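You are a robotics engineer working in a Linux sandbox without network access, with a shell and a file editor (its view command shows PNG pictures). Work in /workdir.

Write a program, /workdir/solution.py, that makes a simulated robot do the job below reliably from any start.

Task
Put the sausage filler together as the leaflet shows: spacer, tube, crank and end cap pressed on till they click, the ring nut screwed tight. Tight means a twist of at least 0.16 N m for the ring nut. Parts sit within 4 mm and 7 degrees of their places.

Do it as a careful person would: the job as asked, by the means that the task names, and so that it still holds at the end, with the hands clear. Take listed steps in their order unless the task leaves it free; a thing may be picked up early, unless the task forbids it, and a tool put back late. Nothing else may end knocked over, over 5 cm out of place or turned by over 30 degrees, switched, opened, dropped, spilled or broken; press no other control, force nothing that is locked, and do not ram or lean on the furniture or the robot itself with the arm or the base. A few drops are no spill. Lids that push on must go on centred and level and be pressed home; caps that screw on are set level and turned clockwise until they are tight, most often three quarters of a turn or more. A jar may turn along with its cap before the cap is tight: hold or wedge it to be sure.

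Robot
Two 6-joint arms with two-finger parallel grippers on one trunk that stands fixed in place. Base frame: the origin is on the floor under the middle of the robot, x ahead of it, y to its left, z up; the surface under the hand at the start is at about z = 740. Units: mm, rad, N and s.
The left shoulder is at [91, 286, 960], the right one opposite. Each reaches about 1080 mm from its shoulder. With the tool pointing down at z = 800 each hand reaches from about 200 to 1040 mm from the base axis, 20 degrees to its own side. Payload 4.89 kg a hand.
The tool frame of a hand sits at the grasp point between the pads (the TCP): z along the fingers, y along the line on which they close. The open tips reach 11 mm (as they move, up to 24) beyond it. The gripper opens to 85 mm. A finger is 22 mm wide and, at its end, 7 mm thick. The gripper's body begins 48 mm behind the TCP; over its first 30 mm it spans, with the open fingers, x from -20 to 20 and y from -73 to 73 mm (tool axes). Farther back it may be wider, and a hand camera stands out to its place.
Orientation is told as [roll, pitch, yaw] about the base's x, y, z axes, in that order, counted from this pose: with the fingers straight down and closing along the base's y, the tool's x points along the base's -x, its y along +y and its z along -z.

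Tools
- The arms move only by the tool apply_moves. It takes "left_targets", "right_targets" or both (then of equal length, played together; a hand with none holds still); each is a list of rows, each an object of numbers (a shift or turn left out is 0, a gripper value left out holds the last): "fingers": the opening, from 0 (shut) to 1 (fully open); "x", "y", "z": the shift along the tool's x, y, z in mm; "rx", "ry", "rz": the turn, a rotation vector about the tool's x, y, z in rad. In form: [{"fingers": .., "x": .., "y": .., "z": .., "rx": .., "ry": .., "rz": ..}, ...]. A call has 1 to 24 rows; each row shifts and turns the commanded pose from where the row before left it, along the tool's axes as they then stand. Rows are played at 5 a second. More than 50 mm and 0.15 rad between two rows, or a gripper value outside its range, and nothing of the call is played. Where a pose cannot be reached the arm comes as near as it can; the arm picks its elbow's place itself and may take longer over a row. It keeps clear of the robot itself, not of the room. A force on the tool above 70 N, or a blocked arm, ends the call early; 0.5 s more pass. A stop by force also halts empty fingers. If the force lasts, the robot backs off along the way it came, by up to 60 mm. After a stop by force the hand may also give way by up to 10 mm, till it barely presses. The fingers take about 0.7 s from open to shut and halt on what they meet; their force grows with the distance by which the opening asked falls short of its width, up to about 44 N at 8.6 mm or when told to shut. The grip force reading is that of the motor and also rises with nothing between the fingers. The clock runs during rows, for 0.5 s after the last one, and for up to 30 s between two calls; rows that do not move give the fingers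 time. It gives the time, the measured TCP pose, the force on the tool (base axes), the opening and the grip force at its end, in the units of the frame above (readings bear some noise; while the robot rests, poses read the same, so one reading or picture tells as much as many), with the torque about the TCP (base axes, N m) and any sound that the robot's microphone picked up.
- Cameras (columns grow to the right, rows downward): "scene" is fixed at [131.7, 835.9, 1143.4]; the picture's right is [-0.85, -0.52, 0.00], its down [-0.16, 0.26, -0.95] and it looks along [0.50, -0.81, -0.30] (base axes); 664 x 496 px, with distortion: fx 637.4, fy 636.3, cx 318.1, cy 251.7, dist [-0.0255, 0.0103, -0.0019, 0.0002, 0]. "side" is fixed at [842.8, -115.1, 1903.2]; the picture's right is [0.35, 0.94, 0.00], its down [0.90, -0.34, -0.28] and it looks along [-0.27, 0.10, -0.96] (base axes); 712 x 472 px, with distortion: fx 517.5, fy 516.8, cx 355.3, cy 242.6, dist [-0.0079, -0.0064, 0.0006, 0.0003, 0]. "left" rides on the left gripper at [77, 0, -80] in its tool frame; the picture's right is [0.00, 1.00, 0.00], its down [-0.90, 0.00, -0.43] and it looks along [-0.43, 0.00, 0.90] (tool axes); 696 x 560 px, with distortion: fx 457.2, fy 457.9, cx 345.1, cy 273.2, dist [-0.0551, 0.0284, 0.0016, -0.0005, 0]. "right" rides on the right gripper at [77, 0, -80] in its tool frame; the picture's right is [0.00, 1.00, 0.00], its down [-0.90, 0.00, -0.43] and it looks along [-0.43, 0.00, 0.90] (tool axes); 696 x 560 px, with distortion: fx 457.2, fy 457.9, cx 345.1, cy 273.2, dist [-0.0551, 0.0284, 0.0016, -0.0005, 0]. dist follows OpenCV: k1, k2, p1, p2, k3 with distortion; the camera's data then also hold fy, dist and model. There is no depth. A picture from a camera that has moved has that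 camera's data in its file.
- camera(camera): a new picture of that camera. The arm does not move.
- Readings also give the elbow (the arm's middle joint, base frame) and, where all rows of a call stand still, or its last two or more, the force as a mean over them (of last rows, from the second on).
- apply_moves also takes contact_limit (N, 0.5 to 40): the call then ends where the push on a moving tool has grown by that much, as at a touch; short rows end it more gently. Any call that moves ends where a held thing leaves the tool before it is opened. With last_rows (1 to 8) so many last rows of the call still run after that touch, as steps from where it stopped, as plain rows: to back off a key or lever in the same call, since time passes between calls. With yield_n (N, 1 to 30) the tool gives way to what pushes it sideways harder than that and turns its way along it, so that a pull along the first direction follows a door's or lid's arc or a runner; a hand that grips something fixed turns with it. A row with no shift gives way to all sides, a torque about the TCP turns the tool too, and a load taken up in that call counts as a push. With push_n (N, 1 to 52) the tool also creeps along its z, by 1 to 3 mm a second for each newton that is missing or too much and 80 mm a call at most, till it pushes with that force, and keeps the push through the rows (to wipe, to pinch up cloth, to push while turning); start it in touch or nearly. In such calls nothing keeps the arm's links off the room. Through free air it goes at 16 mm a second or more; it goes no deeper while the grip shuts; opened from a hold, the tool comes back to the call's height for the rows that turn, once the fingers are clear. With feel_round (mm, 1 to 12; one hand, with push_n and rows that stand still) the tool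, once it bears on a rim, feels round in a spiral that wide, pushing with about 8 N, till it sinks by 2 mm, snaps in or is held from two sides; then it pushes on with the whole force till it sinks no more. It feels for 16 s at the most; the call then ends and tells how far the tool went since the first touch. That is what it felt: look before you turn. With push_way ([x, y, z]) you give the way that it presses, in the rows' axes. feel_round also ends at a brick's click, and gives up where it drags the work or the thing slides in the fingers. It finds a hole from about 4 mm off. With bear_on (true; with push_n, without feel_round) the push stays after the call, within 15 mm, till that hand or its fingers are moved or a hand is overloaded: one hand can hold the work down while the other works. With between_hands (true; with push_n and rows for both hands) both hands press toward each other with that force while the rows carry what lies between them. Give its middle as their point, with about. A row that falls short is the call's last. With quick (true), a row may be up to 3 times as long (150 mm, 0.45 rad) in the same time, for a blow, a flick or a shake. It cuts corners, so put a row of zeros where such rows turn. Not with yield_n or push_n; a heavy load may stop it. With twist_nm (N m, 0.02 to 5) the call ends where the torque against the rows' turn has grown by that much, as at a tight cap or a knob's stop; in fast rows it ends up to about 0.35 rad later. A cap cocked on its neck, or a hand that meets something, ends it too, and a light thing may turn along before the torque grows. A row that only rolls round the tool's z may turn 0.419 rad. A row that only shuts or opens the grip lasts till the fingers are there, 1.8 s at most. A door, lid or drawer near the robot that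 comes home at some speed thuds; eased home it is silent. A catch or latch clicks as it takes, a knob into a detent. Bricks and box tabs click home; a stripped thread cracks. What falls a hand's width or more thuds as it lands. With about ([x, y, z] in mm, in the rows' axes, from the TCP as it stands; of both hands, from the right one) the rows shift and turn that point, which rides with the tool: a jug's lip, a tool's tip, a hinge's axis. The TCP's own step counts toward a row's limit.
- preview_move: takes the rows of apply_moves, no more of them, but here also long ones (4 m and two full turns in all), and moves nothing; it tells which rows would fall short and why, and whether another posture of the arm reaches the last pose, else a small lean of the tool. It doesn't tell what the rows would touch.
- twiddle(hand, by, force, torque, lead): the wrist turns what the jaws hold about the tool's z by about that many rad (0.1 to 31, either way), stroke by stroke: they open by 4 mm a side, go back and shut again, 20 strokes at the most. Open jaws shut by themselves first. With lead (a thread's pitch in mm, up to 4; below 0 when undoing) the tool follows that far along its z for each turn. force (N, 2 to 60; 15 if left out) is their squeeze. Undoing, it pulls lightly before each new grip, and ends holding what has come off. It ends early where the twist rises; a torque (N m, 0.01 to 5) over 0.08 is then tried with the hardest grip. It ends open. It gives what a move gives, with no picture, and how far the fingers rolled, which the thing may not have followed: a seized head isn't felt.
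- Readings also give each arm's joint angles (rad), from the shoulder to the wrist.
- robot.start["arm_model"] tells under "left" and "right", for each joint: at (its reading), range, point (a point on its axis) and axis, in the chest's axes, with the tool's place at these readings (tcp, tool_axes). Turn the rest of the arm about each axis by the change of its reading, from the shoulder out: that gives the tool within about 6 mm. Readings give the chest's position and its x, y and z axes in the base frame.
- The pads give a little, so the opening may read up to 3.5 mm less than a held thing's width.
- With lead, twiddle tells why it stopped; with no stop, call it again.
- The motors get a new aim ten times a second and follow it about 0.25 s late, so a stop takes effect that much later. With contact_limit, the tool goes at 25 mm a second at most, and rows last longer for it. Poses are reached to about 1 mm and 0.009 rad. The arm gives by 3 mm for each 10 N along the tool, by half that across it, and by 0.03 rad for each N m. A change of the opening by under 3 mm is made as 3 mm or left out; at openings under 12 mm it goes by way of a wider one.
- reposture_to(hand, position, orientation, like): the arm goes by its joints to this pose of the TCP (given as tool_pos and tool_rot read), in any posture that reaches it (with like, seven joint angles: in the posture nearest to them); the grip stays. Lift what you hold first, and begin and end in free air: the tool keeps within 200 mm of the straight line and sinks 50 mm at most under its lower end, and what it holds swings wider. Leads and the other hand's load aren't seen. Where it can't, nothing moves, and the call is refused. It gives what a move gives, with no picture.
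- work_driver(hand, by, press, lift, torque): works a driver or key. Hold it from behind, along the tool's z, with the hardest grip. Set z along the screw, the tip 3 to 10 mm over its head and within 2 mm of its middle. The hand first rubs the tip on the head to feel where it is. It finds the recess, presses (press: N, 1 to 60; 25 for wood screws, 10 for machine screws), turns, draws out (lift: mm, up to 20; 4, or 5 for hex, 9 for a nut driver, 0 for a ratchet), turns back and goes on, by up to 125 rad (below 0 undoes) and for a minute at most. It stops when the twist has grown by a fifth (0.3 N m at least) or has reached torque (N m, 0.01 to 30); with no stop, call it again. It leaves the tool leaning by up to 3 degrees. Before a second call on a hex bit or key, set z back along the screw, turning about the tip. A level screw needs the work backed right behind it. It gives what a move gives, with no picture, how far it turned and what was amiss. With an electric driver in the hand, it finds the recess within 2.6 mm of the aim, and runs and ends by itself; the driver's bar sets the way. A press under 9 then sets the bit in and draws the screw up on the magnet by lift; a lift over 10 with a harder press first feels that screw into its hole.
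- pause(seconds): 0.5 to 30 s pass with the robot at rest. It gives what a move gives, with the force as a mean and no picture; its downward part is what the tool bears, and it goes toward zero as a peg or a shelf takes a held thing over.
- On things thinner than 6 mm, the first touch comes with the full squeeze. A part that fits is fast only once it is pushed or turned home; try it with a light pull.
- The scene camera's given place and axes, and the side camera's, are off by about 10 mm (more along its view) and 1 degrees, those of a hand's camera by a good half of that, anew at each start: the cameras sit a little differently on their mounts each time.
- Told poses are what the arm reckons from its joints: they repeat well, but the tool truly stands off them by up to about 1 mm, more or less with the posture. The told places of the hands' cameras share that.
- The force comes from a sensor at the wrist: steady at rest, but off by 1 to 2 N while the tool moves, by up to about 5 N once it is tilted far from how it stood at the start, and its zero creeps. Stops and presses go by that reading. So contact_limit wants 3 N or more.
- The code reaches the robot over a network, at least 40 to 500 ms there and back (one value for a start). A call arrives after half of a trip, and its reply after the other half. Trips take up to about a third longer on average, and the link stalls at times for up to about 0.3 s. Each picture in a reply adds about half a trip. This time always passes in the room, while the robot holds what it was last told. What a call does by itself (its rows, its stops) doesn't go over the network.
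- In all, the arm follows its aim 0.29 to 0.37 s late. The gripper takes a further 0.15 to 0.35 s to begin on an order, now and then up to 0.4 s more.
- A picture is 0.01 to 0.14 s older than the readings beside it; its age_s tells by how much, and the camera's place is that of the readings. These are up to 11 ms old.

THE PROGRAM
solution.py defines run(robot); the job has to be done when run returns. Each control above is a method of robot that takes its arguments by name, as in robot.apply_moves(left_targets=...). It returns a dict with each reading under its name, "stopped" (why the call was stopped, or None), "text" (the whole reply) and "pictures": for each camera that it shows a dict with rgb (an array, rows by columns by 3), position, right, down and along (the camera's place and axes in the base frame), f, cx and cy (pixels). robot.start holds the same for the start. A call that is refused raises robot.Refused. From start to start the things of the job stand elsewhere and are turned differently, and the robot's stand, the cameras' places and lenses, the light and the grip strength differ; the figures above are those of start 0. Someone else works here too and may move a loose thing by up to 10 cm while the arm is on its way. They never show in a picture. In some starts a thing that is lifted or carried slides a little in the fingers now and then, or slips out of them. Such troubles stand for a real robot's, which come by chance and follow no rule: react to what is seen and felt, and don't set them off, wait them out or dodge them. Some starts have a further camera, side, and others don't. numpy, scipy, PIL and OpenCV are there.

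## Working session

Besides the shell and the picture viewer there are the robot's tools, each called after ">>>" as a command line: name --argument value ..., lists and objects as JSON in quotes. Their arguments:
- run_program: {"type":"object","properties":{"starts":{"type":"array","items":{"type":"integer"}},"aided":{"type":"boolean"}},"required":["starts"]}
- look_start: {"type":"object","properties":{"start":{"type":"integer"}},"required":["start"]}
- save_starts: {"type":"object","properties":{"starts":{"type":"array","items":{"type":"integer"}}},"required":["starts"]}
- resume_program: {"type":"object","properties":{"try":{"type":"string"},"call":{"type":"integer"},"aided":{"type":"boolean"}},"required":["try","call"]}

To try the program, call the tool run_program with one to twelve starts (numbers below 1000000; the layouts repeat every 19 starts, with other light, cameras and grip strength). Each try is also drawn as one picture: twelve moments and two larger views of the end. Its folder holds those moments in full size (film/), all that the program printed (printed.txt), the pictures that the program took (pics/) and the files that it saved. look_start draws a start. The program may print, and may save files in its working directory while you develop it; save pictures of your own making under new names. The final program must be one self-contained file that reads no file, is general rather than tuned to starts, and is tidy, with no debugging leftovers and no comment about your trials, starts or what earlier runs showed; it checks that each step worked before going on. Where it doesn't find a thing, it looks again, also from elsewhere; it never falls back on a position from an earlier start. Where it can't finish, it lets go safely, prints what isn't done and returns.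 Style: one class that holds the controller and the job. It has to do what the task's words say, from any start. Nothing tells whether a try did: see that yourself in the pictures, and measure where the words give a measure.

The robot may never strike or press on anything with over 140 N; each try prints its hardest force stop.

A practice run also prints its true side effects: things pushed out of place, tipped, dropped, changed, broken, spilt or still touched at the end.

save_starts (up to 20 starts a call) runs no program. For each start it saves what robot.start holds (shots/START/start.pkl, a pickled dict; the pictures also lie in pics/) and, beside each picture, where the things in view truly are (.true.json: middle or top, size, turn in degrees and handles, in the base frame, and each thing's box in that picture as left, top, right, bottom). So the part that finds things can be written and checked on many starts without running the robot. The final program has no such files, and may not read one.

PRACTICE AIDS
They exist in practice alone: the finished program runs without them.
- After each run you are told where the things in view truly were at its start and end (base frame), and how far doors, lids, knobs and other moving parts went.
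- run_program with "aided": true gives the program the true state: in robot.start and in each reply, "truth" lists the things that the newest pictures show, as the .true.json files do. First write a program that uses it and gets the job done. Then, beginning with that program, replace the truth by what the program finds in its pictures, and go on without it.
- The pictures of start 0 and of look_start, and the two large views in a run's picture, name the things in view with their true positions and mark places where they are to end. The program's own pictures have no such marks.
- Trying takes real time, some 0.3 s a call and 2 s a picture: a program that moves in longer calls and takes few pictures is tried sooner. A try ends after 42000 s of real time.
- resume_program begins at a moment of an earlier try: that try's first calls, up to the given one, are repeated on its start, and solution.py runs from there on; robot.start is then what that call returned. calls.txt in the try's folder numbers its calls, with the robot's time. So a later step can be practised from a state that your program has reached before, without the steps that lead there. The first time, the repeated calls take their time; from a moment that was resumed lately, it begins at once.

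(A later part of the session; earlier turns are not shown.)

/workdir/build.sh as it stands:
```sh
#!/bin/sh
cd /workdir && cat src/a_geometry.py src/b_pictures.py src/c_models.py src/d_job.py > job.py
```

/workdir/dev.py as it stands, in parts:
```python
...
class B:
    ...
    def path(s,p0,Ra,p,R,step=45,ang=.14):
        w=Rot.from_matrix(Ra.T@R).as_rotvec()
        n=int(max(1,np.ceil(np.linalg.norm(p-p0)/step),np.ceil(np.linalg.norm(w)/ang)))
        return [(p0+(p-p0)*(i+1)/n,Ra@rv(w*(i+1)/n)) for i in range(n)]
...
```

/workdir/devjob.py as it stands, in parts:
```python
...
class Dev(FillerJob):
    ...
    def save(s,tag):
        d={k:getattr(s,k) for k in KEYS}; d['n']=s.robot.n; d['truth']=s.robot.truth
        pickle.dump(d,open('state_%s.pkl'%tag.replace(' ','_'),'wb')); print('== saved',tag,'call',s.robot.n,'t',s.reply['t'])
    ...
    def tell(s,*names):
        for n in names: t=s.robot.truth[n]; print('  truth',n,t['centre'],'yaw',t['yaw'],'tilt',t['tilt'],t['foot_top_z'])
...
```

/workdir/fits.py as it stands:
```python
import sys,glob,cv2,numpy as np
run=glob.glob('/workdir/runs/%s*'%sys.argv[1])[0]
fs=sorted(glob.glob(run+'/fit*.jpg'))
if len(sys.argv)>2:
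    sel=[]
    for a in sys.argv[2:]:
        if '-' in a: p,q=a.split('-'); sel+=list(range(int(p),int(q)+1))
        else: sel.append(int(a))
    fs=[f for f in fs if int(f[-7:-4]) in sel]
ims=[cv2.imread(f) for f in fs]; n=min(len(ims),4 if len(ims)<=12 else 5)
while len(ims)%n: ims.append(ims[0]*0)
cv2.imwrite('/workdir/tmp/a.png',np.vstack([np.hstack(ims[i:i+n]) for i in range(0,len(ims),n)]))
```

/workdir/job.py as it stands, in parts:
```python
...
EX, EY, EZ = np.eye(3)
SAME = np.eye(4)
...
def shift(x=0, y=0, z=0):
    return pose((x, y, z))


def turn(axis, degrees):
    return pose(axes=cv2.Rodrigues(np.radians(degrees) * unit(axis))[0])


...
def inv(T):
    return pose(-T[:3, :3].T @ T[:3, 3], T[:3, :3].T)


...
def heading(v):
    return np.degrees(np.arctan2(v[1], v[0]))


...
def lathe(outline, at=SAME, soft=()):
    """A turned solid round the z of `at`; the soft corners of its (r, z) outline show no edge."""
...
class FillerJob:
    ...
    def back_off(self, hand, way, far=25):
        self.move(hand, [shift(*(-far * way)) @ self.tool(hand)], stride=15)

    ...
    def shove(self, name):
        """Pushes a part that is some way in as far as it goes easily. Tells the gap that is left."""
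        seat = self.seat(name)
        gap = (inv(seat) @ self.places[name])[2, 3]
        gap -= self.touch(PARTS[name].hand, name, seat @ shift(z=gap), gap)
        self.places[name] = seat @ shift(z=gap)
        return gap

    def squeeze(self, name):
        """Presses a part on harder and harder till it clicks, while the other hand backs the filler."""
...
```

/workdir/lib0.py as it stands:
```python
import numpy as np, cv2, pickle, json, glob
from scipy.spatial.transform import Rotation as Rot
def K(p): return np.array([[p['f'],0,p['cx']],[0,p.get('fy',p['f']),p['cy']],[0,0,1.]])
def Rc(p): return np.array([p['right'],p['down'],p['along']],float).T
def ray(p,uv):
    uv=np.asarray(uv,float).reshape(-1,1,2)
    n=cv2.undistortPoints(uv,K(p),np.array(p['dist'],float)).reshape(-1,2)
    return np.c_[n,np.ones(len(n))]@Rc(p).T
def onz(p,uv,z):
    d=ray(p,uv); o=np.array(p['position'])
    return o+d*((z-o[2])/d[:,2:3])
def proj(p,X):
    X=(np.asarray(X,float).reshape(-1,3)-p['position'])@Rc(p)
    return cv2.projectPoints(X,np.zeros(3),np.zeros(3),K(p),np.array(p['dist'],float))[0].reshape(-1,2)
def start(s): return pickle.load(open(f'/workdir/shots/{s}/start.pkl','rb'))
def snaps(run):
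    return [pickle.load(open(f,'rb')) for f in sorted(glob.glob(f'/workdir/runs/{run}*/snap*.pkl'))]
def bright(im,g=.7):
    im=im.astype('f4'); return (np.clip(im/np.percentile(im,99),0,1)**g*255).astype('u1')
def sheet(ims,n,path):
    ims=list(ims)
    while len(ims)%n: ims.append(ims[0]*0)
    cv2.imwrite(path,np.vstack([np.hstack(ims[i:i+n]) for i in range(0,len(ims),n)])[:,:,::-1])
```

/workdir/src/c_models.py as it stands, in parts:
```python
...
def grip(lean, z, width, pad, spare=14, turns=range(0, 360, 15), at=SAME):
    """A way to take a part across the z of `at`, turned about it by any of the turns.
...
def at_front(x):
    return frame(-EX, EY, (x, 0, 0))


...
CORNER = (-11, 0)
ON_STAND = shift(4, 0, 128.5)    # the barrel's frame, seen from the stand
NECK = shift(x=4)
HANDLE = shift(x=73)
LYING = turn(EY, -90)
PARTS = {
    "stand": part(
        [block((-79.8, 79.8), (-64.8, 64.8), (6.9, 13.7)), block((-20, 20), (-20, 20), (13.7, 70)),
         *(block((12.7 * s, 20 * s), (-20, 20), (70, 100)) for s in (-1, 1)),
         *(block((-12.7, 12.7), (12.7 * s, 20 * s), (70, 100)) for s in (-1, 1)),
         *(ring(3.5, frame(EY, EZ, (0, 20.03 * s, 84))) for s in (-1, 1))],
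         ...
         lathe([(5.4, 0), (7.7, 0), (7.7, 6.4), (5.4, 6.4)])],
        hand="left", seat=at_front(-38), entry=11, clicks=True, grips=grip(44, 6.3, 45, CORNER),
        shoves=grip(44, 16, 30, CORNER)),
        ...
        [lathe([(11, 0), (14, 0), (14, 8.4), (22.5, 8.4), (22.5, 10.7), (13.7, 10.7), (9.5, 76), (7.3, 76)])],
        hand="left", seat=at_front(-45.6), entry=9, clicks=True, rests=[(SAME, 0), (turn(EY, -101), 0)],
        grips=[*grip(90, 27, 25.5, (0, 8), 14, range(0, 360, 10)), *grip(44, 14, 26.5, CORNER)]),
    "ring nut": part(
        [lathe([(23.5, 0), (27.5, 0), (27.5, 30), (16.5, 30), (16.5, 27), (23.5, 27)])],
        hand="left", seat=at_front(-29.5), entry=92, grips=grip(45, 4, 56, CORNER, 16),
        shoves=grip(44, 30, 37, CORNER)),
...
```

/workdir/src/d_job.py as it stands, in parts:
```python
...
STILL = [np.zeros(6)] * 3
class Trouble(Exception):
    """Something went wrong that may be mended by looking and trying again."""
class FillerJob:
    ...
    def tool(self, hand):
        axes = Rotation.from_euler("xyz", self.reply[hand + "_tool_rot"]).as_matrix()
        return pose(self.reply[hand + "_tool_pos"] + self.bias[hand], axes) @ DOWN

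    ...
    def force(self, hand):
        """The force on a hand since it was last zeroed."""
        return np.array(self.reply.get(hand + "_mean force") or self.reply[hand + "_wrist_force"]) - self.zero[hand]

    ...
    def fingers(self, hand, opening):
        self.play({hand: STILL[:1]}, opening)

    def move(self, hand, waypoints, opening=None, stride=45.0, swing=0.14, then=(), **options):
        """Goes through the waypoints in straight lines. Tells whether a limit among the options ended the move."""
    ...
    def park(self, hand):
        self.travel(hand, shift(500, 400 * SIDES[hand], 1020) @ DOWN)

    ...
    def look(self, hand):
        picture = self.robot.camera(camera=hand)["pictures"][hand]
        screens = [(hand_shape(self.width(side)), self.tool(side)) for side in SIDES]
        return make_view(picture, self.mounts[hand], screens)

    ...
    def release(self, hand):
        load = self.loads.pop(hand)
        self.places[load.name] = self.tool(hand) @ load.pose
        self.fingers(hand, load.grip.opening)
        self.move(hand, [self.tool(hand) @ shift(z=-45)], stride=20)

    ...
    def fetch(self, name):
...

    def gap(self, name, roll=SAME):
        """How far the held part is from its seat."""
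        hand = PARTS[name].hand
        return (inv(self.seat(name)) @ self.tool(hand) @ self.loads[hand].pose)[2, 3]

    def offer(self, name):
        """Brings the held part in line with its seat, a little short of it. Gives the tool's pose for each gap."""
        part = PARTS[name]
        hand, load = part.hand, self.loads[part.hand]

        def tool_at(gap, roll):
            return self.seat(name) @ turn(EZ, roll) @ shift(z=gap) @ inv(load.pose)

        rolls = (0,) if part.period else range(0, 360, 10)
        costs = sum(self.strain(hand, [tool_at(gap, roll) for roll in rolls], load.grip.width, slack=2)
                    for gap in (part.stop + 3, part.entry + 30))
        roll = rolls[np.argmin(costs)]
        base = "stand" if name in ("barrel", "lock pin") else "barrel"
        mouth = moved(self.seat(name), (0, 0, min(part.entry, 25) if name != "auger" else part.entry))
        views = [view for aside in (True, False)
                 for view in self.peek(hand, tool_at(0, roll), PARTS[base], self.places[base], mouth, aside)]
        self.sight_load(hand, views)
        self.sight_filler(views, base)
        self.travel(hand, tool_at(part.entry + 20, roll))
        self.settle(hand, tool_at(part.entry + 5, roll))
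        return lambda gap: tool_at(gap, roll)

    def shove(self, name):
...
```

```bash
cd /workdir
python - <<'EOF'
s=open('src/c_models.py').read()
s=s.replace("""        [lathe([(23.5, 0), (27.5, 0), (27.5, 30), (16.5, 30), (16.5, 27), (23.5, 27)])],
        hand="left", seat=at_front(-29.5), entry=92, grips=grip(45, 4, 56, CORNER, 16),""","""        [lathe([(16.6, 26), (27.7, 26), (27.7, 30), (16.6, 30)])],
        hull=[lathe([(23.5, 0), (30, 0), (30, 28), (23.5, 28)])],
        hand="left", seat=at_front(-32.5), entry=90, grips=grip(45, 4, 58.5, CORNER, 17),""")
s=s.replace("seat=at_front(-38), entry=11","seat=at_front(-38.3), entry=11").replace("seat=at_front(-45.6)","seat=at_front(-46.3)")
s=s.replace("NECK = shift(x=4)\n","NECK = shift(x=4)\nPITCH = 2.5\n")
open('src/c_models.py','w').write(s)
s=open('src/d_job.py').read()
s=s.replace('''    def gap(self, name, roll=SAME):''','''    def gap(self, name):''')
s=s.replace("""        return lambda gap: tool_at(gap, roll)
""","""
    def slide(self, name):
        \"\"\"Slides the held part on, as far as the fingers can bring it with a light push.\"\"\"
        part, way = PARTS[name], -self.seat(name)[:3, 2]
        hand, goal = part.hand, part.stop or -4
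        self.move(hand, [shift(*((self.gap(name) - goal) * way)) @ self.aims[hand]], stride=2, contact_limit=6)
        print("  slid to", self.gap(name))
""")
s+='''
    def screw(self):
        """Turns the nut clockwise, stroke by stroke, till it stands a twist of half a newton metre."""
        hand, seat = "left", self.seat("ring nut")
        load, gap = self.loads[hand], self.gap("ring nut")
        upright = -heading((seat @ inv(load.pose))[2, 2] * EX + 0) if False else None
        lean = inv(load.pose)[:3, 2]
        top = heading(seat[2, :2]) - heading(-lean)

        def tool_at(roll, deeper=0.0):
            return seat @ turn(EZ, top + roll) @ shift(z=gap - deeper) @ inv(load.pose)

        def rolled():
            return (heading((inv(seat) @ self.tool(hand) @ load.pose)[:, 0]) - top + 180) % 360 - 180

        def resistance():
            lever = (self.tool(hand) - seat)[:3, 3] / 1000
            return (self.reply["left_torque"] + np.cross(lever, self.reply["left_mean force"])) @ seat[:3, 2]

        stiff, idle = False, 0.0
        for _ in range(16):
            first = rolled()
            for roll in first - np.arange(2, 28, 2) if stiff else ():
                self.move(hand, [tool_at(roll)], then=STILL)
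                print("  twist", roll, resistance() - idle)
                if resistance() - idle > 0.5:
                    self.move(hand, [tool_at(roll + 6)], then=STILL)
                    return
            for last in (20, -20, -60):
                stiff = last < rolled() and self.move(hand, [tool_at(roll, 1 + PITCH * (first - roll) / 360)
                                                             for roll in np.arange(rolled() - 4, last - 2, -4)], twist_nm=0.5)
                if stiff:
                    break
            gap = max(gap - PITCH * (first - rolled()) / 360, 0)
            print("  stroke", first, rolled(), stiff, gap, self.gap("ring nut"), self.force(hand))
            self.fingers(hand, load.grip.opening)
            self.move(hand, [tool_at(roll) for roll in np.linspace(rolled(), 60, 17)], then=STILL)
            idle = resistance()
            self.fingers(hand, 0)
        raise Trouble("the ring nut does not get tight")
'''
s=s.replace("""        upright = -heading((seat @ inv(load.pose))[2, 2] * EX + 0) if False else None
""","")
open('src/d_job.py','w').write(s)
EOF
./build.sh; cat > solution.py <<'EOF'
import sys; sys.path.insert(0,'/workdir')
from devjob import *
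def run(robot):
    j=Dev(robot); j.load('019','nut on')
    n='ring nut'
    j.screw(); j.release('left'); j.places[n]=j.seat(n); j.fitted.append(n); j.look('left'); j.tell(n,'barrel'); j.park('left'); j.save(n)
    n='thrust collar'
    j.fetch(n); j.offer(n); j.save('offered '+n); j.slide(n); j.release('right'); j.places[n]=j.seat(n); j.fitted.append(n); j.look('right'); j.tell(n,'auger','barrel'); j.save(n)
    n='crank'
    j.fetch(n); j.offer(n); j.save('offered '+n); j.slide(n); j.look('right'); j.tell(n,'auger','barrel'); j.save('slid '+n)
EOF
```

```text
(no output)
```

>>> resume_program --try "019_start8" --call 202 --aided true

```text
start 8: the program ran to its end; ended at 622 s after 82 calls; force stops 0; side effects: sf crank is still touched; picture: runs/022_start8/film.png
truly, at the start (base frame, mm): filler stand middle [673.0, -73.0, 790.0], turned -164.0 degrees; filler barrel middle [797.0, -324.0, 807.0], turned -87.0 degrees; lock pin middle [605.0, 164.0, 763.0], turned -93.0 degrees; feed auger middle [805.0, 206.0, 767.0], turned -3.0 degrees; thrust collar middle [572.0, -363.0, 749.0], turned -102.0 degrees; feed hopper middle [796.0, -463.0, 768.0], turned -162.0 degrees; meat pusher middle [686.0, -462.0, 789.0], turned 125.0 degrees; star spacer middle [687.0, 289.0, 752.0], turned -37.0 degrees; sausage tube middle [703.0, 155.0, 782.0], turned -93.0 degrees; ring nut middle [575.0, 291.0, 759.0], turned -175.0 degrees; hand crank middle [683.0, -359.0, 774.0], turned -89.0 degrees; end cap middle [647.0, -562.0, 749.0], turned 48.0 degrees; green tray middle [701.0, 220.0, 754.0], turned -93.0 degrees; orange tray middle [708.0, -382.0, 755.0], turned -89.0 degrees
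truly, at the end (base frame, mm): filler stand middle [618.0, -29.0, 790.0], turned -90.0 degrees; filler barrel middle [618.0, -33.0, 875.0], turned 92.0 degrees; lock pin middle [611.0, -29.0, 823.0], turned -90.0 degrees; feed auger middle [619.0, -45.0, 867.0], turned -46.0 degrees; thrust collar middle [620.0, -82.0, 866.0], turned 1.0 degrees; feed hopper middle [796.0, -463.0, 768.0], turned -162.0 degrees; meat pusher middle [686.0, -462.0, 789.0], turned 125.0 degrees; sausage tube middle [616.0, 52.0, 868.0], turned -178.0 degrees; ring nut middle [617.0, 14.0, 868.0], turned 1.0 degrees; hand crank middle [625.0, -118.0, 832.0], turned -2.0 degrees; end cap middle [647.0, -562.0, 749.0], turned 48.0 degrees; orange tray middle [708.0, -382.0, 755.0], turned -89.0 degrees; green tray middle [700.0, 220.0, 754.0], turned -93.0 degrees; sausage filler leaflet middle [1002.0, -181.0, 873.0], turned -90.0 degrees
311994926 -59.71466212330823 False 0 -0.36139501284209885 [-5.55  2.78  6.42]
  #240 t527.7 l 10 {'twist_nm': 0.5} [618.1, 23.9, 873.1] F [4.0, -2.1, -7.9] T [0.06, -0.33, 0.21] w 58.9 stopped in row 6 (left hand): the torque grew by the amount asked 
  stroke 59.77146686830997 6.120621908751218 True 0 -1.0427237679905126 [ 3.65 -0.92 -4.98]
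  twist 58.24796500107078 0.28134710573359945
  twist 56.24796500107078 0.6715035182901984
  truth ring nut [617.0, 14.0, 868.0] yaw 1.0 tilt 90 [831.0, 905.0]
  truth barrel [618.0, -33.0, 875.0] yaw -107.0 tilt 90 [811.0, 938.0]
== saved ring nut call 250 t 551.4
  fit001 thrust collar share 0.84 d [ 0.34 -0.51 -0.37] [-0.65  0.08  0.02] mid [ 572.34 -363.51  749.13] swell -0.002 0.1s
  fit002 thrust collar share 0.84 d [ 0.17  0.15 -0.3 ] [-0.12 -0.44  0.03] mid [ 572.51 -363.36  748.83] swell -0.002 0.1s
  fit003 thrust collar share 0.70 d [ 0.09 -0.33  0.01] [-0.09 -0.46 -0.08] mid [ 637.56 -139.26  912.46] swell 0.001 0.1s
  fit004 filler share 0.71 d [ 1.68  1.71 -0.82] [0.06 0.44 1.63] mid [618.1    4.92 874.17] swell 0.001 0.2s
== saved offered thrust collar call 264 t 579.2
  #265 t584.9 r 23 {'contact_limit': 6} [624.2, -102.6, 877.1] F [-1.3, -2.3, -0.5] T [0.06, -0.1, -0.13] w 25.3 stopped in row 23 (right hand): CONTACT 
  slid to -0.4349842140415525
  truth thrust collar [619.0, -82.0, 866.0] yaw 1.0 tilt 90 [848.0, 884.0]
  truth auger [619.0, -45.0, 867.0] yaw 2.0 tilt 90 [850.0, 884.0]
  truth barrel [618.0, -33.0, 875.0] yaw 92.0 tilt 90 [811.0, 938.0]
== saved thrust collar call 268 t 589.0
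  fit005 crank share 0.76 d [ 0.63  0.03 -0.48] [-0.83 -0.55  0.82] mid [ 683.63 -358.97  773.52] swell -0.001 0.1s
  fit006 crank share 0.73 d [ 0.08  0.08 -0.14] [-0.01 -0.58  0.01] mid [ 683.71 -358.89  773.38] swell 0.001 0.2s
  fit007 crank share 0.37 d [ 1.98 -0.41  0.73] [-0.02  1.06 -0.  ] mid [ 635.41 -176.58  876.83] swell 0.000 0.1s
  fit008 filler share 0.65 d [-0.99 -0.12 -0.02] [0.02 0.2  0.24] mid [617.79   5.88 874.29] swell 0.001 0.3s
== saved offered crank call 282 t 617.2
  #283 t621.7 r 17 {'contact_limit': 6} [623.6, -113.3, 878.2] F [-1.1, -3.0, -0.8] T [0.17, -0.12, -0.17] w 22.1 stopped in row 17 (right hand): CONTACT 
  slid to -0.26917194633079333
  truth crank [625.0, -118.0, 832.0] yaw -2.0 tilt 90 [783.0, 882.0]
  truth auger [619.0, -45.0, 867.0] yaw -46.0 tilt 90 [850.0, 885.0]
  truth barrel [618.0, -33.0, 875.0] yaw 92.0 tilt 90 [811.0, 938.0]
== saved slid crank call 284 t 621.7
```

```bash
cd /workdir && cut -c1-250 runs/022_start8/printed.txt | head -90; python fits.py 022
```

```text
  stroke 10.191468877166272 -61.909108105518754 False 3.755164291774759 3.6443608202733166 [-1.65  3.18  0.32]
  stroke 60.047682324493906 -59.187913437685694 False 2.9271393212040673 3.4498570186099258 [-4.65  6.18  3.02]
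  stroke 59.81464739917851 -59.91380968372573 False 2.095691702572788 1.7285424077253921 [-5.25  3.58  4.22]
  stroke 59.85291751665477 -60.14595985360867 False 1.2623661652792917 1.2541414581866412 [-2.95  2.48  5.32]
  stroke 59.84903401372662 -59.62199320725759 False 0.4327062540224569 0.951824006657791 [-3.75  6.18  4.12]
  stroke 59.620322311994926 -59.71466212330823 False 0 -0.36139501284209885 [-5.55  2.78  6.42]
  #240 t527.7 l 10 {'twist_nm': 0.5} [618.1, 23.9, 873.1] F [4.0, -2.1, -7.9] T [0.06, -0.33, 0.21] w 58.9 stopped in row 6 (left hand): the torque grew by the amount asked 
  stroke 59.77146686830997 6.120621908751218 True 0 -1.0427237679905126 [ 3.65 -0.92 -4.98]
  twist 58.24796500107078 0.28134710573359945
  twist 56.24796500107078 0.6715035182901984
  truth ring nut [617.0, 14.0, 868.0] yaw 1.0 tilt 90 [831.0, 905.0]
  truth barrel [618.0, -33.0, 875.0] yaw -107.0 tilt 90 [811.0, 938.0]
== saved ring nut call 250 t 551.4
  fit001 thrust collar share 0.84 d [ 0.34 -0.51 -0.37] [-0.65  0.08  0.02] mid [ 572.34 -363.51  749.13] swell -0.002 0.1s
  fit002 thrust collar share 0.84 d [ 0.17  0.15 -0.3 ] [-0.12 -0.44  0.03] mid [ 572.51 -363.36  748.83] swell -0.002 0.1s
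  fit003 thrust collar share 0.70 d [ 0.09 -0.33  0.01] [-0.09 -0.46 -0.08] mid [ 637.56 -139.26  912.46] swell 0.001 0.1s
  fit004 filler share 0.71 d [ 1.68  1.71 -0.82] [0.06 0.44 1.63] mid [618.1    4.92 874.17] swell 0.001 0.2s
== saved offered thrust collar call 264 t 579.2
  #265 t584.9 r 23 {'contact_limit': 6} [624.2, -102.6, 877.1] F [-1.3, -2.3, -0.5] T [0.06, -0.1, -0.13] w 25.3 stopped in row 23 (right hand): CONTACT 
  slid to -0.4349842140415525
  truth thrust collar [619.0, -82.0, 866.0] yaw 1.0 tilt 90 [848.0, 884.0]
  truth auger [619.0, -45.0, 867.0] yaw 2.0 tilt 90 [850.0, 884.0]
  truth barrel [618.0, -33.0, 875.0] yaw 92.0 tilt 90 [811.0, 938.0]
== saved thrust collar call 268 t 589.0
  fit005 crank share 0.76 d [ 0.63  0.03 -0.48] [-0.83 -0.55  0.82] mid [ 683.63 -358.97  773.52] swell -0.001 0.1s
  fit006 crank share 0.73 d [ 0.08  0.08 -0.14] [-0.01 -0.58  0.01] mid [ 683.71 -358.89  773.38] swell 0.001 0.2s
  fit007 crank share 0.37 d [ 1.98 -0.41  0.73] [-0.02  1.06 -0.  ] mid [ 635.41 -176.58  876.83] swell 0.000 0.1s
  fit008 filler share 0.65 d [-0.99 -0.12 -0.02] [0.02 0.2  0.24] mid [617.79   5.88 874.29] swell 0.001 0.3s
== saved offered crank call 282 t 617.2
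  #283 t621.7 r 17 {'contact_limit': 6} [623.6, -113.3, 878.2] F [-1.1, -3.0, -0.8] T [0.17, -0.12, -0.17] w 22.1 stopped in row 17 (right hand): CONTACT 
  slid to -0.26917194633079333
  truth crank [625.0, -118.0, 832.0] yaw -2.0 tilt 90 [783.0, 882.0]
  truth auger [619.0, -45.0, 867.0] yaw -46.0 tilt 90 [850.0, 885.0]
  truth barrel [618.0, -33.0, 875.0] yaw 92.0 tilt 90 [811.0, 938.0]
== saved slid crank call 284 t 621.7
```

View /workdir/tmp/a.png

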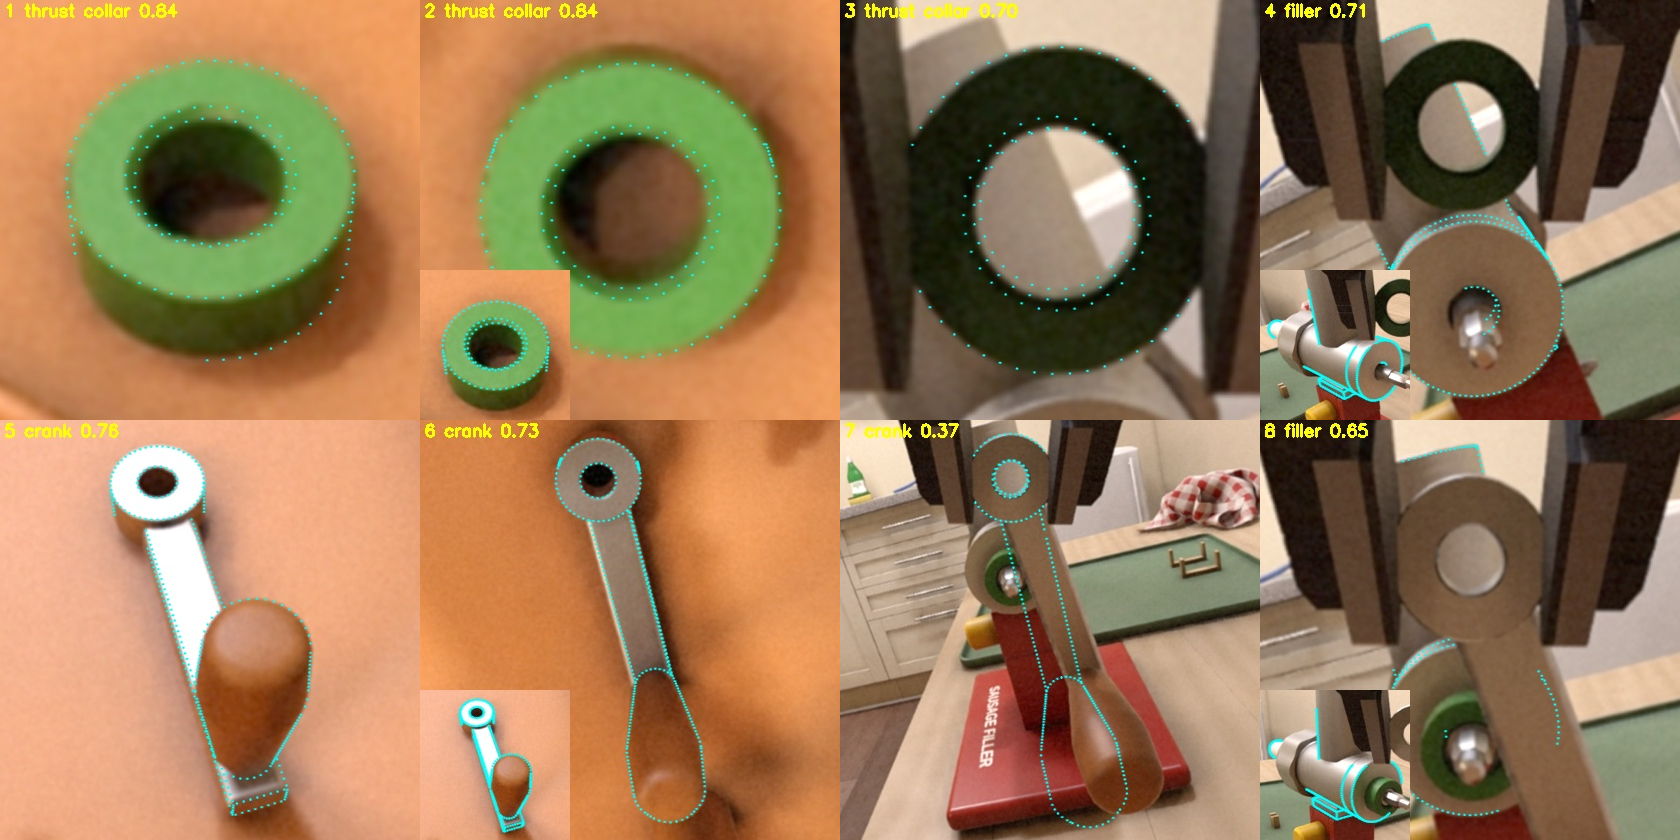

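```bash
cd /workdir && cat > solution.py <<'EOF'
import sys; sys.path.insert(0,'/workdir')
from devjob import *
def run(robot):
    j=Dev(robot); j.load('022','slid crank')
    n='crank'; j.clicked=False
    j.release('right'); j.look('right'); j.tell(n,'auger','barrel')
    j.places[n]=j.seat(n)@shift(z=0.5)
    print('gap',j.shove(n)); j.robot.loud=True; j.squeeze(n); j.robot.loud=False; j.back_off('right',-j.seat(n)[:3,2]); j.places[n]=j.seat(n); j.fitted.append(n)
    j.look('right'); j.tell(n,'auger','barrel','thrust collar'); j.save(n)
    n='end cap'; j.clicked=False
    j.fetch(n); j.offer(n); j.save('offered '+n); j.slide(n); j.release('right'); j.look('right'); j.tell(n,'auger','barrel')
    print('gap',j.shove(n)); j.robot.loud=True; j.squeeze(n); j.robot.loud=False; j.back_off('right',-j.seat(n)[:3,2]); j.places[n]=j.seat(n); j.fitted.append(n)
    j.look('right'); j.tell(n,'auger','barrel','crank'); j.park('left'); j.save(n)
    for n in ('hopper','pusher'):
        j.fetch(n); j.offer(n); j.save('offered '+n); j.slide(n); j.release('right'); j.places[n]=j.seat(n); j.fitted.append(n); j.look('right'); j.tell(n,'barrel'); j.save(n)
    j.park('right')
EOF
```

```text
(no output)
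```

>>> resume_program --try "022_start8" --call 284 --aided true

```text
start 8: the program crashed; ended at 674 s after 26 calls; force stops 0; side effects: sf crank is still touched; picture: runs/023_start8/film.png
truly, at the start (base frame, mm): filler stand middle [673.0, -73.0, 790.0], turned -164.0 degrees; filler barrel middle [797.0, -324.0, 807.0], turned -87.0 degrees; lock pin middle [605.0, 164.0, 763.0], turned -93.0 degrees; feed auger middle [805.0, 206.0, 767.0], turned -3.0 degrees; thrust collar middle [572.0, -363.0, 749.0], turned -102.0 degrees; feed hopper middle [796.0, -463.0, 768.0], turned -162.0 degrees; meat pusher middle [686.0, -462.0, 789.0], turned 125.0 degrees; star spacer middle [687.0, 289.0, 752.0], turned -37.0 degrees; sausage tube middle [703.0, 155.0, 782.0], turned -93.0 degrees; ring nut middle [575.0, 291.0, 759.0], turned -175.0 degrees; hand crank middle [683.0, -359.0, 774.0], turned -89.0 degrees; end cap middle [647.0, -562.0, 749.0], turned 48.0 degrees; green tray middle [701.0, 220.0, 754.0], turned -93.0 degrees; orange tray middle [708.0, -382.0, 755.0], turned -89.0 degrees
truly, at the end (base frame, mm): filler stand middle [618.0, -29.0, 790.0], turned -90.0 degrees; filler barrel middle [618.0, -33.0, 875.0], turned 91.0 degrees; lock pin middle [611.0, -29.0, 823.0], turned -90.0 degrees; feed auger middle [619.0, -45.0, 867.0], turned -114.0 degrees; thrust collar middle [620.0, -82.0, 868.0], turned 1.0 degrees; feed hopper middle [796.0, -463.0, 768.0], turned -162.0 degrees; meat pusher middle [686.0, -462.0, 789.0], turned 125.0 degrees; star spacer middle [617.0, 14.0, 868.0], turned -178.0 degrees; sausage tube middle [616.0, 52.0, 868.0], turned -177.0 degrees; ring nut middle [617.0,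 14.0, 868.0], turned 1.0 degrees; hand crank middle [624.0, -118.0, 833.0], turned -3.0 degrees; end cap middle [647.0, -562.0, 749.0], turned 48.0 degrees; green tray middle [700.0, 220.0, 754.0], turned -93.0 degrees; orange tray middle [708.0, -382.0, 755.0], turned -89.0 degrees; sausage filler leaflet middle [1002.0, -181.0, 873.0], turned -90.0 degrees
 0.02, -0.51] w 35.2  
  #303 t659.7 r 6  [625.5, -124.8, 876.5] F [0.75, -49.59, 2.56] T [-0.22, -0.05, 0.15] w 13.6  
  #304 t662.0 l 6  [619.4, 52.0, 876.5] F [-2.54, 44.27, -0.86] T [0.09, -0.03, -0.57] w 35.5  
  #304 t662.0 r 6  [625.2, -124.4, 876.8] F [1.6, -54.75, 1.78] T [-0.31, -0.08, 0.13] w 13.6  
  #305 t664.1 l 6  [619.1, 51.9, 876.5] F [-1.82, 47.2, -1.26] T [0.18, -0.04, -0.54] w 35.5  
  #305 t664.1 r 6  [625.5, -124.3, 877.0] F [1.48, -57.69, 1.99] T [-0.32, -0.08, 0.15] w 13.6  
  #306 t666.3 l 6  [618.4, 52.2, 877.3] F [0.44, 17.45, -7.57] T [0.13, -0.19, -0.12] w 34.4  
  #306 t666.3 r 6  [625.9, -124.9, 877.9] F [1.02, -23.76, -2.28] T [-0.13, -0.04, -0.01] w 13.6  
  #307 t668.4 l 6  [618.2, 52.8, 877.9] F [0.78, 6.55, -6.17] T [-0.01, -0.11, -0.1] w 33.9  
  #307 t668.4 r 6  [625.9, -125.0, 878.4] F [0.04, -12.34, -1.68] T [0.0, -0.04, -0.05] w 13.1  
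  #308 t670.5 l 6  [618.6, 53.0, 878.2] F [0.29, 2.42, -4.14] T [-0.06, -0.09, -0.12] w 33.9  
  #308 t670.5 r 6  [625.6, -125.5, 878.7] F [-0.22, -6.59, -1.57] T [0.01, -0.06, -0.1] w 13.1  
  #309 t672.6 l 6  [618.6, 52.9, 878.4] F [0.39, -0.66, -2.26] T [-0.11, -0.1, -0.07] w 33.9  
  #309 t672.6 r 6  [625.5, -125.8, 878.8] F [-0.54, -4.36, -0.29] T [0.05, -0.03, -0.08] w 13.1  
  #310 t673.8 l 2  [617.1, 77.4, 878.5] F [0.0, -1.9, -1.9] T [-0.04, -0.12, -0.07] w 37.1 stopped in row 2 (left hand): the held thing left the tool 
Traceback (most recent call last):
  File "solution.py", line 8, in run
    print('gap',j.shove(n)); j.robot.loud=True; j.squeeze(n); j.robot.loud=False; j.back_off('right',-j.seat(n)[:3,2]); j.places[n]=j.seat(n); j.fitted.append(n)
                                                ~~~~~~~~~^^^
  File "/workdir/job.py", line 942, in squeeze
    self.back_off(OTHER[hand], -way)
    ~~~~~~~~~~~~~^^^^^^^^^^^^^^^^^^^
  File "/workdir/job.py", line 858, in back_off
    self.move(hand, [shift(*(-far * way)) @ self.tool(hand)], stride=15)
    ~~~~~~~~~^^^^^^^^^^^^^^^^^^^^^^^^^^^^^^^^^^^^^^^^^^^^^^^^^^^^^^^^^^^
  File "/workdir/job.py", line 613, in move
    raise Trouble(f"the {hand} arm was stopped ({stopped})")
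job.Trouble: the left arm was stopped (stopped in row 2 (left hand): the held thing left the tool; the commanded pose is now the measured one)
```

```bash
cd /workdir && cut -c1-200 runs/023_start8/printed.txt | head -120; python fits.py 023
```

```text
  truth crank [624.0, -118.0, 830.0] yaw 14.0 tilt 92 [780.0, 880.0]
  truth auger [619.0, -45.0, 867.0] yaw 177.0 tilt 90 [850.0, 884.0]
  truth barrel [618.0, -33.0, 875.0] yaw -87.0 tilt 90 [811.0, 938.0]
  #292 t634.5 r 6 {'contact_limit': 6} [625.5, -125.8, 875.6] F [-0.7, -2.9, -0.4] T [0.04, -0.04, -0.05] w 13.1 stopped in row 6 (right hand): CONTACT 
gap -0.1923647247007093
  #293 t636.2 l 1  [501.0, 400.5, 1021.1] F [-0.18, -0.27, 0.09] T [0.06, 0.01, -0.03] w 37.1  
  #294 t640.3 l 14  [618.0, 68.3, 876.5] F [0.3, -1.9, -1.9] T [-0.02, -0.1, -0.07] w 37.1  
  #295 t642.0 l 4  [618.8, 59.3, 876.7] F [0.06, -1.32, -2.28] T [-0.16, -0.1, -0.05] w 37.1  
  #296 t644.1 l 5 {'contact_limit': 6} [619.0, 51.9, 876.5] F [1.1, 0.6, -2.1] T [-0.12, 0.0, -0.19] w 37.1 stopped in row 5 (left hand): CONTACT 
  #297 t646.2 l 6  [619.0, 51.9, 876.5] F [1.06, 5.45, -0.19] T [-0.1, -0.01, -0.18] w 37.1  
  #297 t646.2 r 6  [625.7, -125.9, 876.0] F [-0.73, -8.83, 2.2] T [0.14, -0.03, -0.05] w 13.1  
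  #298 t648.4 l 6  [619.3, 51.6, 876.5] F [-1.12, 13.98, 0.14] T [-0.05, 0.01, -0.31] w 37.6  
  #298 t648.4 r 6  [625.5, -125.6, 876.0] F [-0.56, -17.06, 2.12] T [0.04, -0.03, 0.02] w 13.1  
  #299 t650.5 l 6  [619.2, 51.7, 876.5] F [-0.36, 19.57, -0.09] T [-0.03, 0.01, -0.31] w 37.6  
  #299 t650.5 r 6  [625.7, -125.3, 876.0] F [-0.09, -24.67, 3.9] T [0.03, -0.04, 0.04] w 13.1  
  #300 t653.3 l 6  [619.3, 51.9, 876.5] F [-1.67, 26.93, 1.83] T [-0.05, 0.02, -0.38] w 35.2  
  #300 t653.3 r 6  [625.5, -125.1, 876.0] F [0.09, -30.64, 3.61] T [0.01, -0.04, 0.05] w 13.1  
  #301 t655.5 l 6  [619.2, 52.0, 876.6] F [-1.8, 31.83, -0.51] T [0.0, 0.02, -0.42] w 35.2  
  #301 t655.5 r 6  [625.6, -125.1, 876.1] F [0.46, -38.25, 3.3] T [-0.09, -0.04, 0.11] w 13.6  
  #302 t657.6 l 6  [619.3, 52.0, 876.5] F [-1.71, 38.29, 1.49] T [0.01, 0.02, -0.49] w 35.2  
  #302 t657.6 r 6  [625.4, -124.9, 876.3] F [0.78, -46.5, 2.73] T [-0.16, -0.02, 0.15] w 13.6  
  #303 t659.7 l 6  [619.3, 52.0, 876.5] F [-2.5, 41.32, 1.44] T [0.0, 0.02, -0.51] w 35.2  
  #303 t659.7 r 6  [625.5, -124.8, 876.5] F [0.75, -49.59, 2.56] T [-0.22, -0.05, 0.15] w 13.6  
  #304 t662.0 l 6  [619.4, 52.0, 876.5] F [-2.54, 44.27, -0.86] T [0.09, -0.03, -0.57] w 35.5  
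  #304 t662.0 r 6  [625.2, -124.4, 876.8] F [1.6, -54.75, 1.78] T [-0.31, -0.08, 0.13] w 13.6  
  #305 t664.1 l 6  [619.1, 51.9, 876.5] F [-1.82, 47.2, -1.26] T [0.18, -0.04, -0.54] w 35.5  
  #305 t664.1 r 6  [625.5, -124.3, 877.0] F [1.48, -57.69, 1.99] T [-0.32, -0.08, 0.15] w 13.6  
  #306 t666.3 l 6  [618.4, 52.2, 877.3] F [0.44, 17.45, -7.57] T [0.13, -0.19, -0.12] w 34.4  
  #306 t666.3 r 6  [625.9, -124.9, 877.9] F [1.02, -23.76, -2.28] T [-0.13, -0.04, -0.01] w 13.6  
  #307 t668.4 l 6  [618.2, 52.8, 877.9] F [0.78, 6.55, -6.17] T [-0.01, -0.11, -0.1] w 33.9  
  #307 t668.4 r 6  [625.9, -125.0, 878.4] F [0.04, -12.34, -1.68] T [0.0, -0.04, -0.05] w 13.1  
  #308 t670.5 l 6  [618.6, 53.0, 878.2] F [0.29, 2.42, -4.14] T [-0.06, -0.09, -0.12] w 33.9  
  #308 t670.5 r 6  [625.6, -125.5, 878.7] F [-0.22, -6.59, -1.57] T [0.01, -0.06, -0.1] w 13.1  
  #309 t672.6 l 6  [618.6, 52.9, 878.4] F [0.39, -0.66, -2.26] T [-0.11, -0.1, -0.07] w 33.9  
  #309 t672.6 r 6  [625.5, -125.8, 878.8] F [-0.54, -4.36, -0.29] T [0.05, -0.03, -0.08] w 13.1  
  #310 t673.8 l 2  [617.1, 77.4, 878.5] F [0.0, -1.9, -1.9] T [-0.04, -0.12, -0.07] w 37.1 stopped in row 2 (left hand): the held thing left the tool 
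Traceback (most recent call last):
  File "solution.py", line 8, in run
    print('gap',j.shove(n)); j.robot.loud=True; j.squeeze(n); j.robot.loud=False; j.back_off('right',-j.seat(n)[:3,2]); j.places[n]=j.seat(n); j.fitted.append(n)
                                                ~~~~~~~~~^^^
  File "/workdir/job.py", line 942, in squeeze
    self.back_off(OTHER[hand], -way)
    ~~~~~~~~~~~~~^^^^^^^^^^^^^^^^^^^
  File "/workdir/job.py", line 858, in back_off
    self.move(hand, [shift(*(-far * way)) @ self.tool(hand)], stride=15)
    ~~~~~~~~~^^^^^^^^^^^^^^^^^^^^^^^^^^^^^^^^^^^^^^^^^^^^^^^^^^^^^^^^^^^
  File "/workdir/job.py", line 613, in move
    raise Trouble(f"the {hand} arm was stopped ({stopped})")
job.Trouble: the left arm was stopped (stopped in row 2 (left hand): the held thing left the tool; the commanded pose is now the measured one)Traceback (most recent call last):
  File "/workdir/fits.py", line 11, in <module>
    while len(ims)%n: ims.append(ims[0]*0)
          ~~~~~~~~^~
ZeroDivisionError: integer modulo by zero
```

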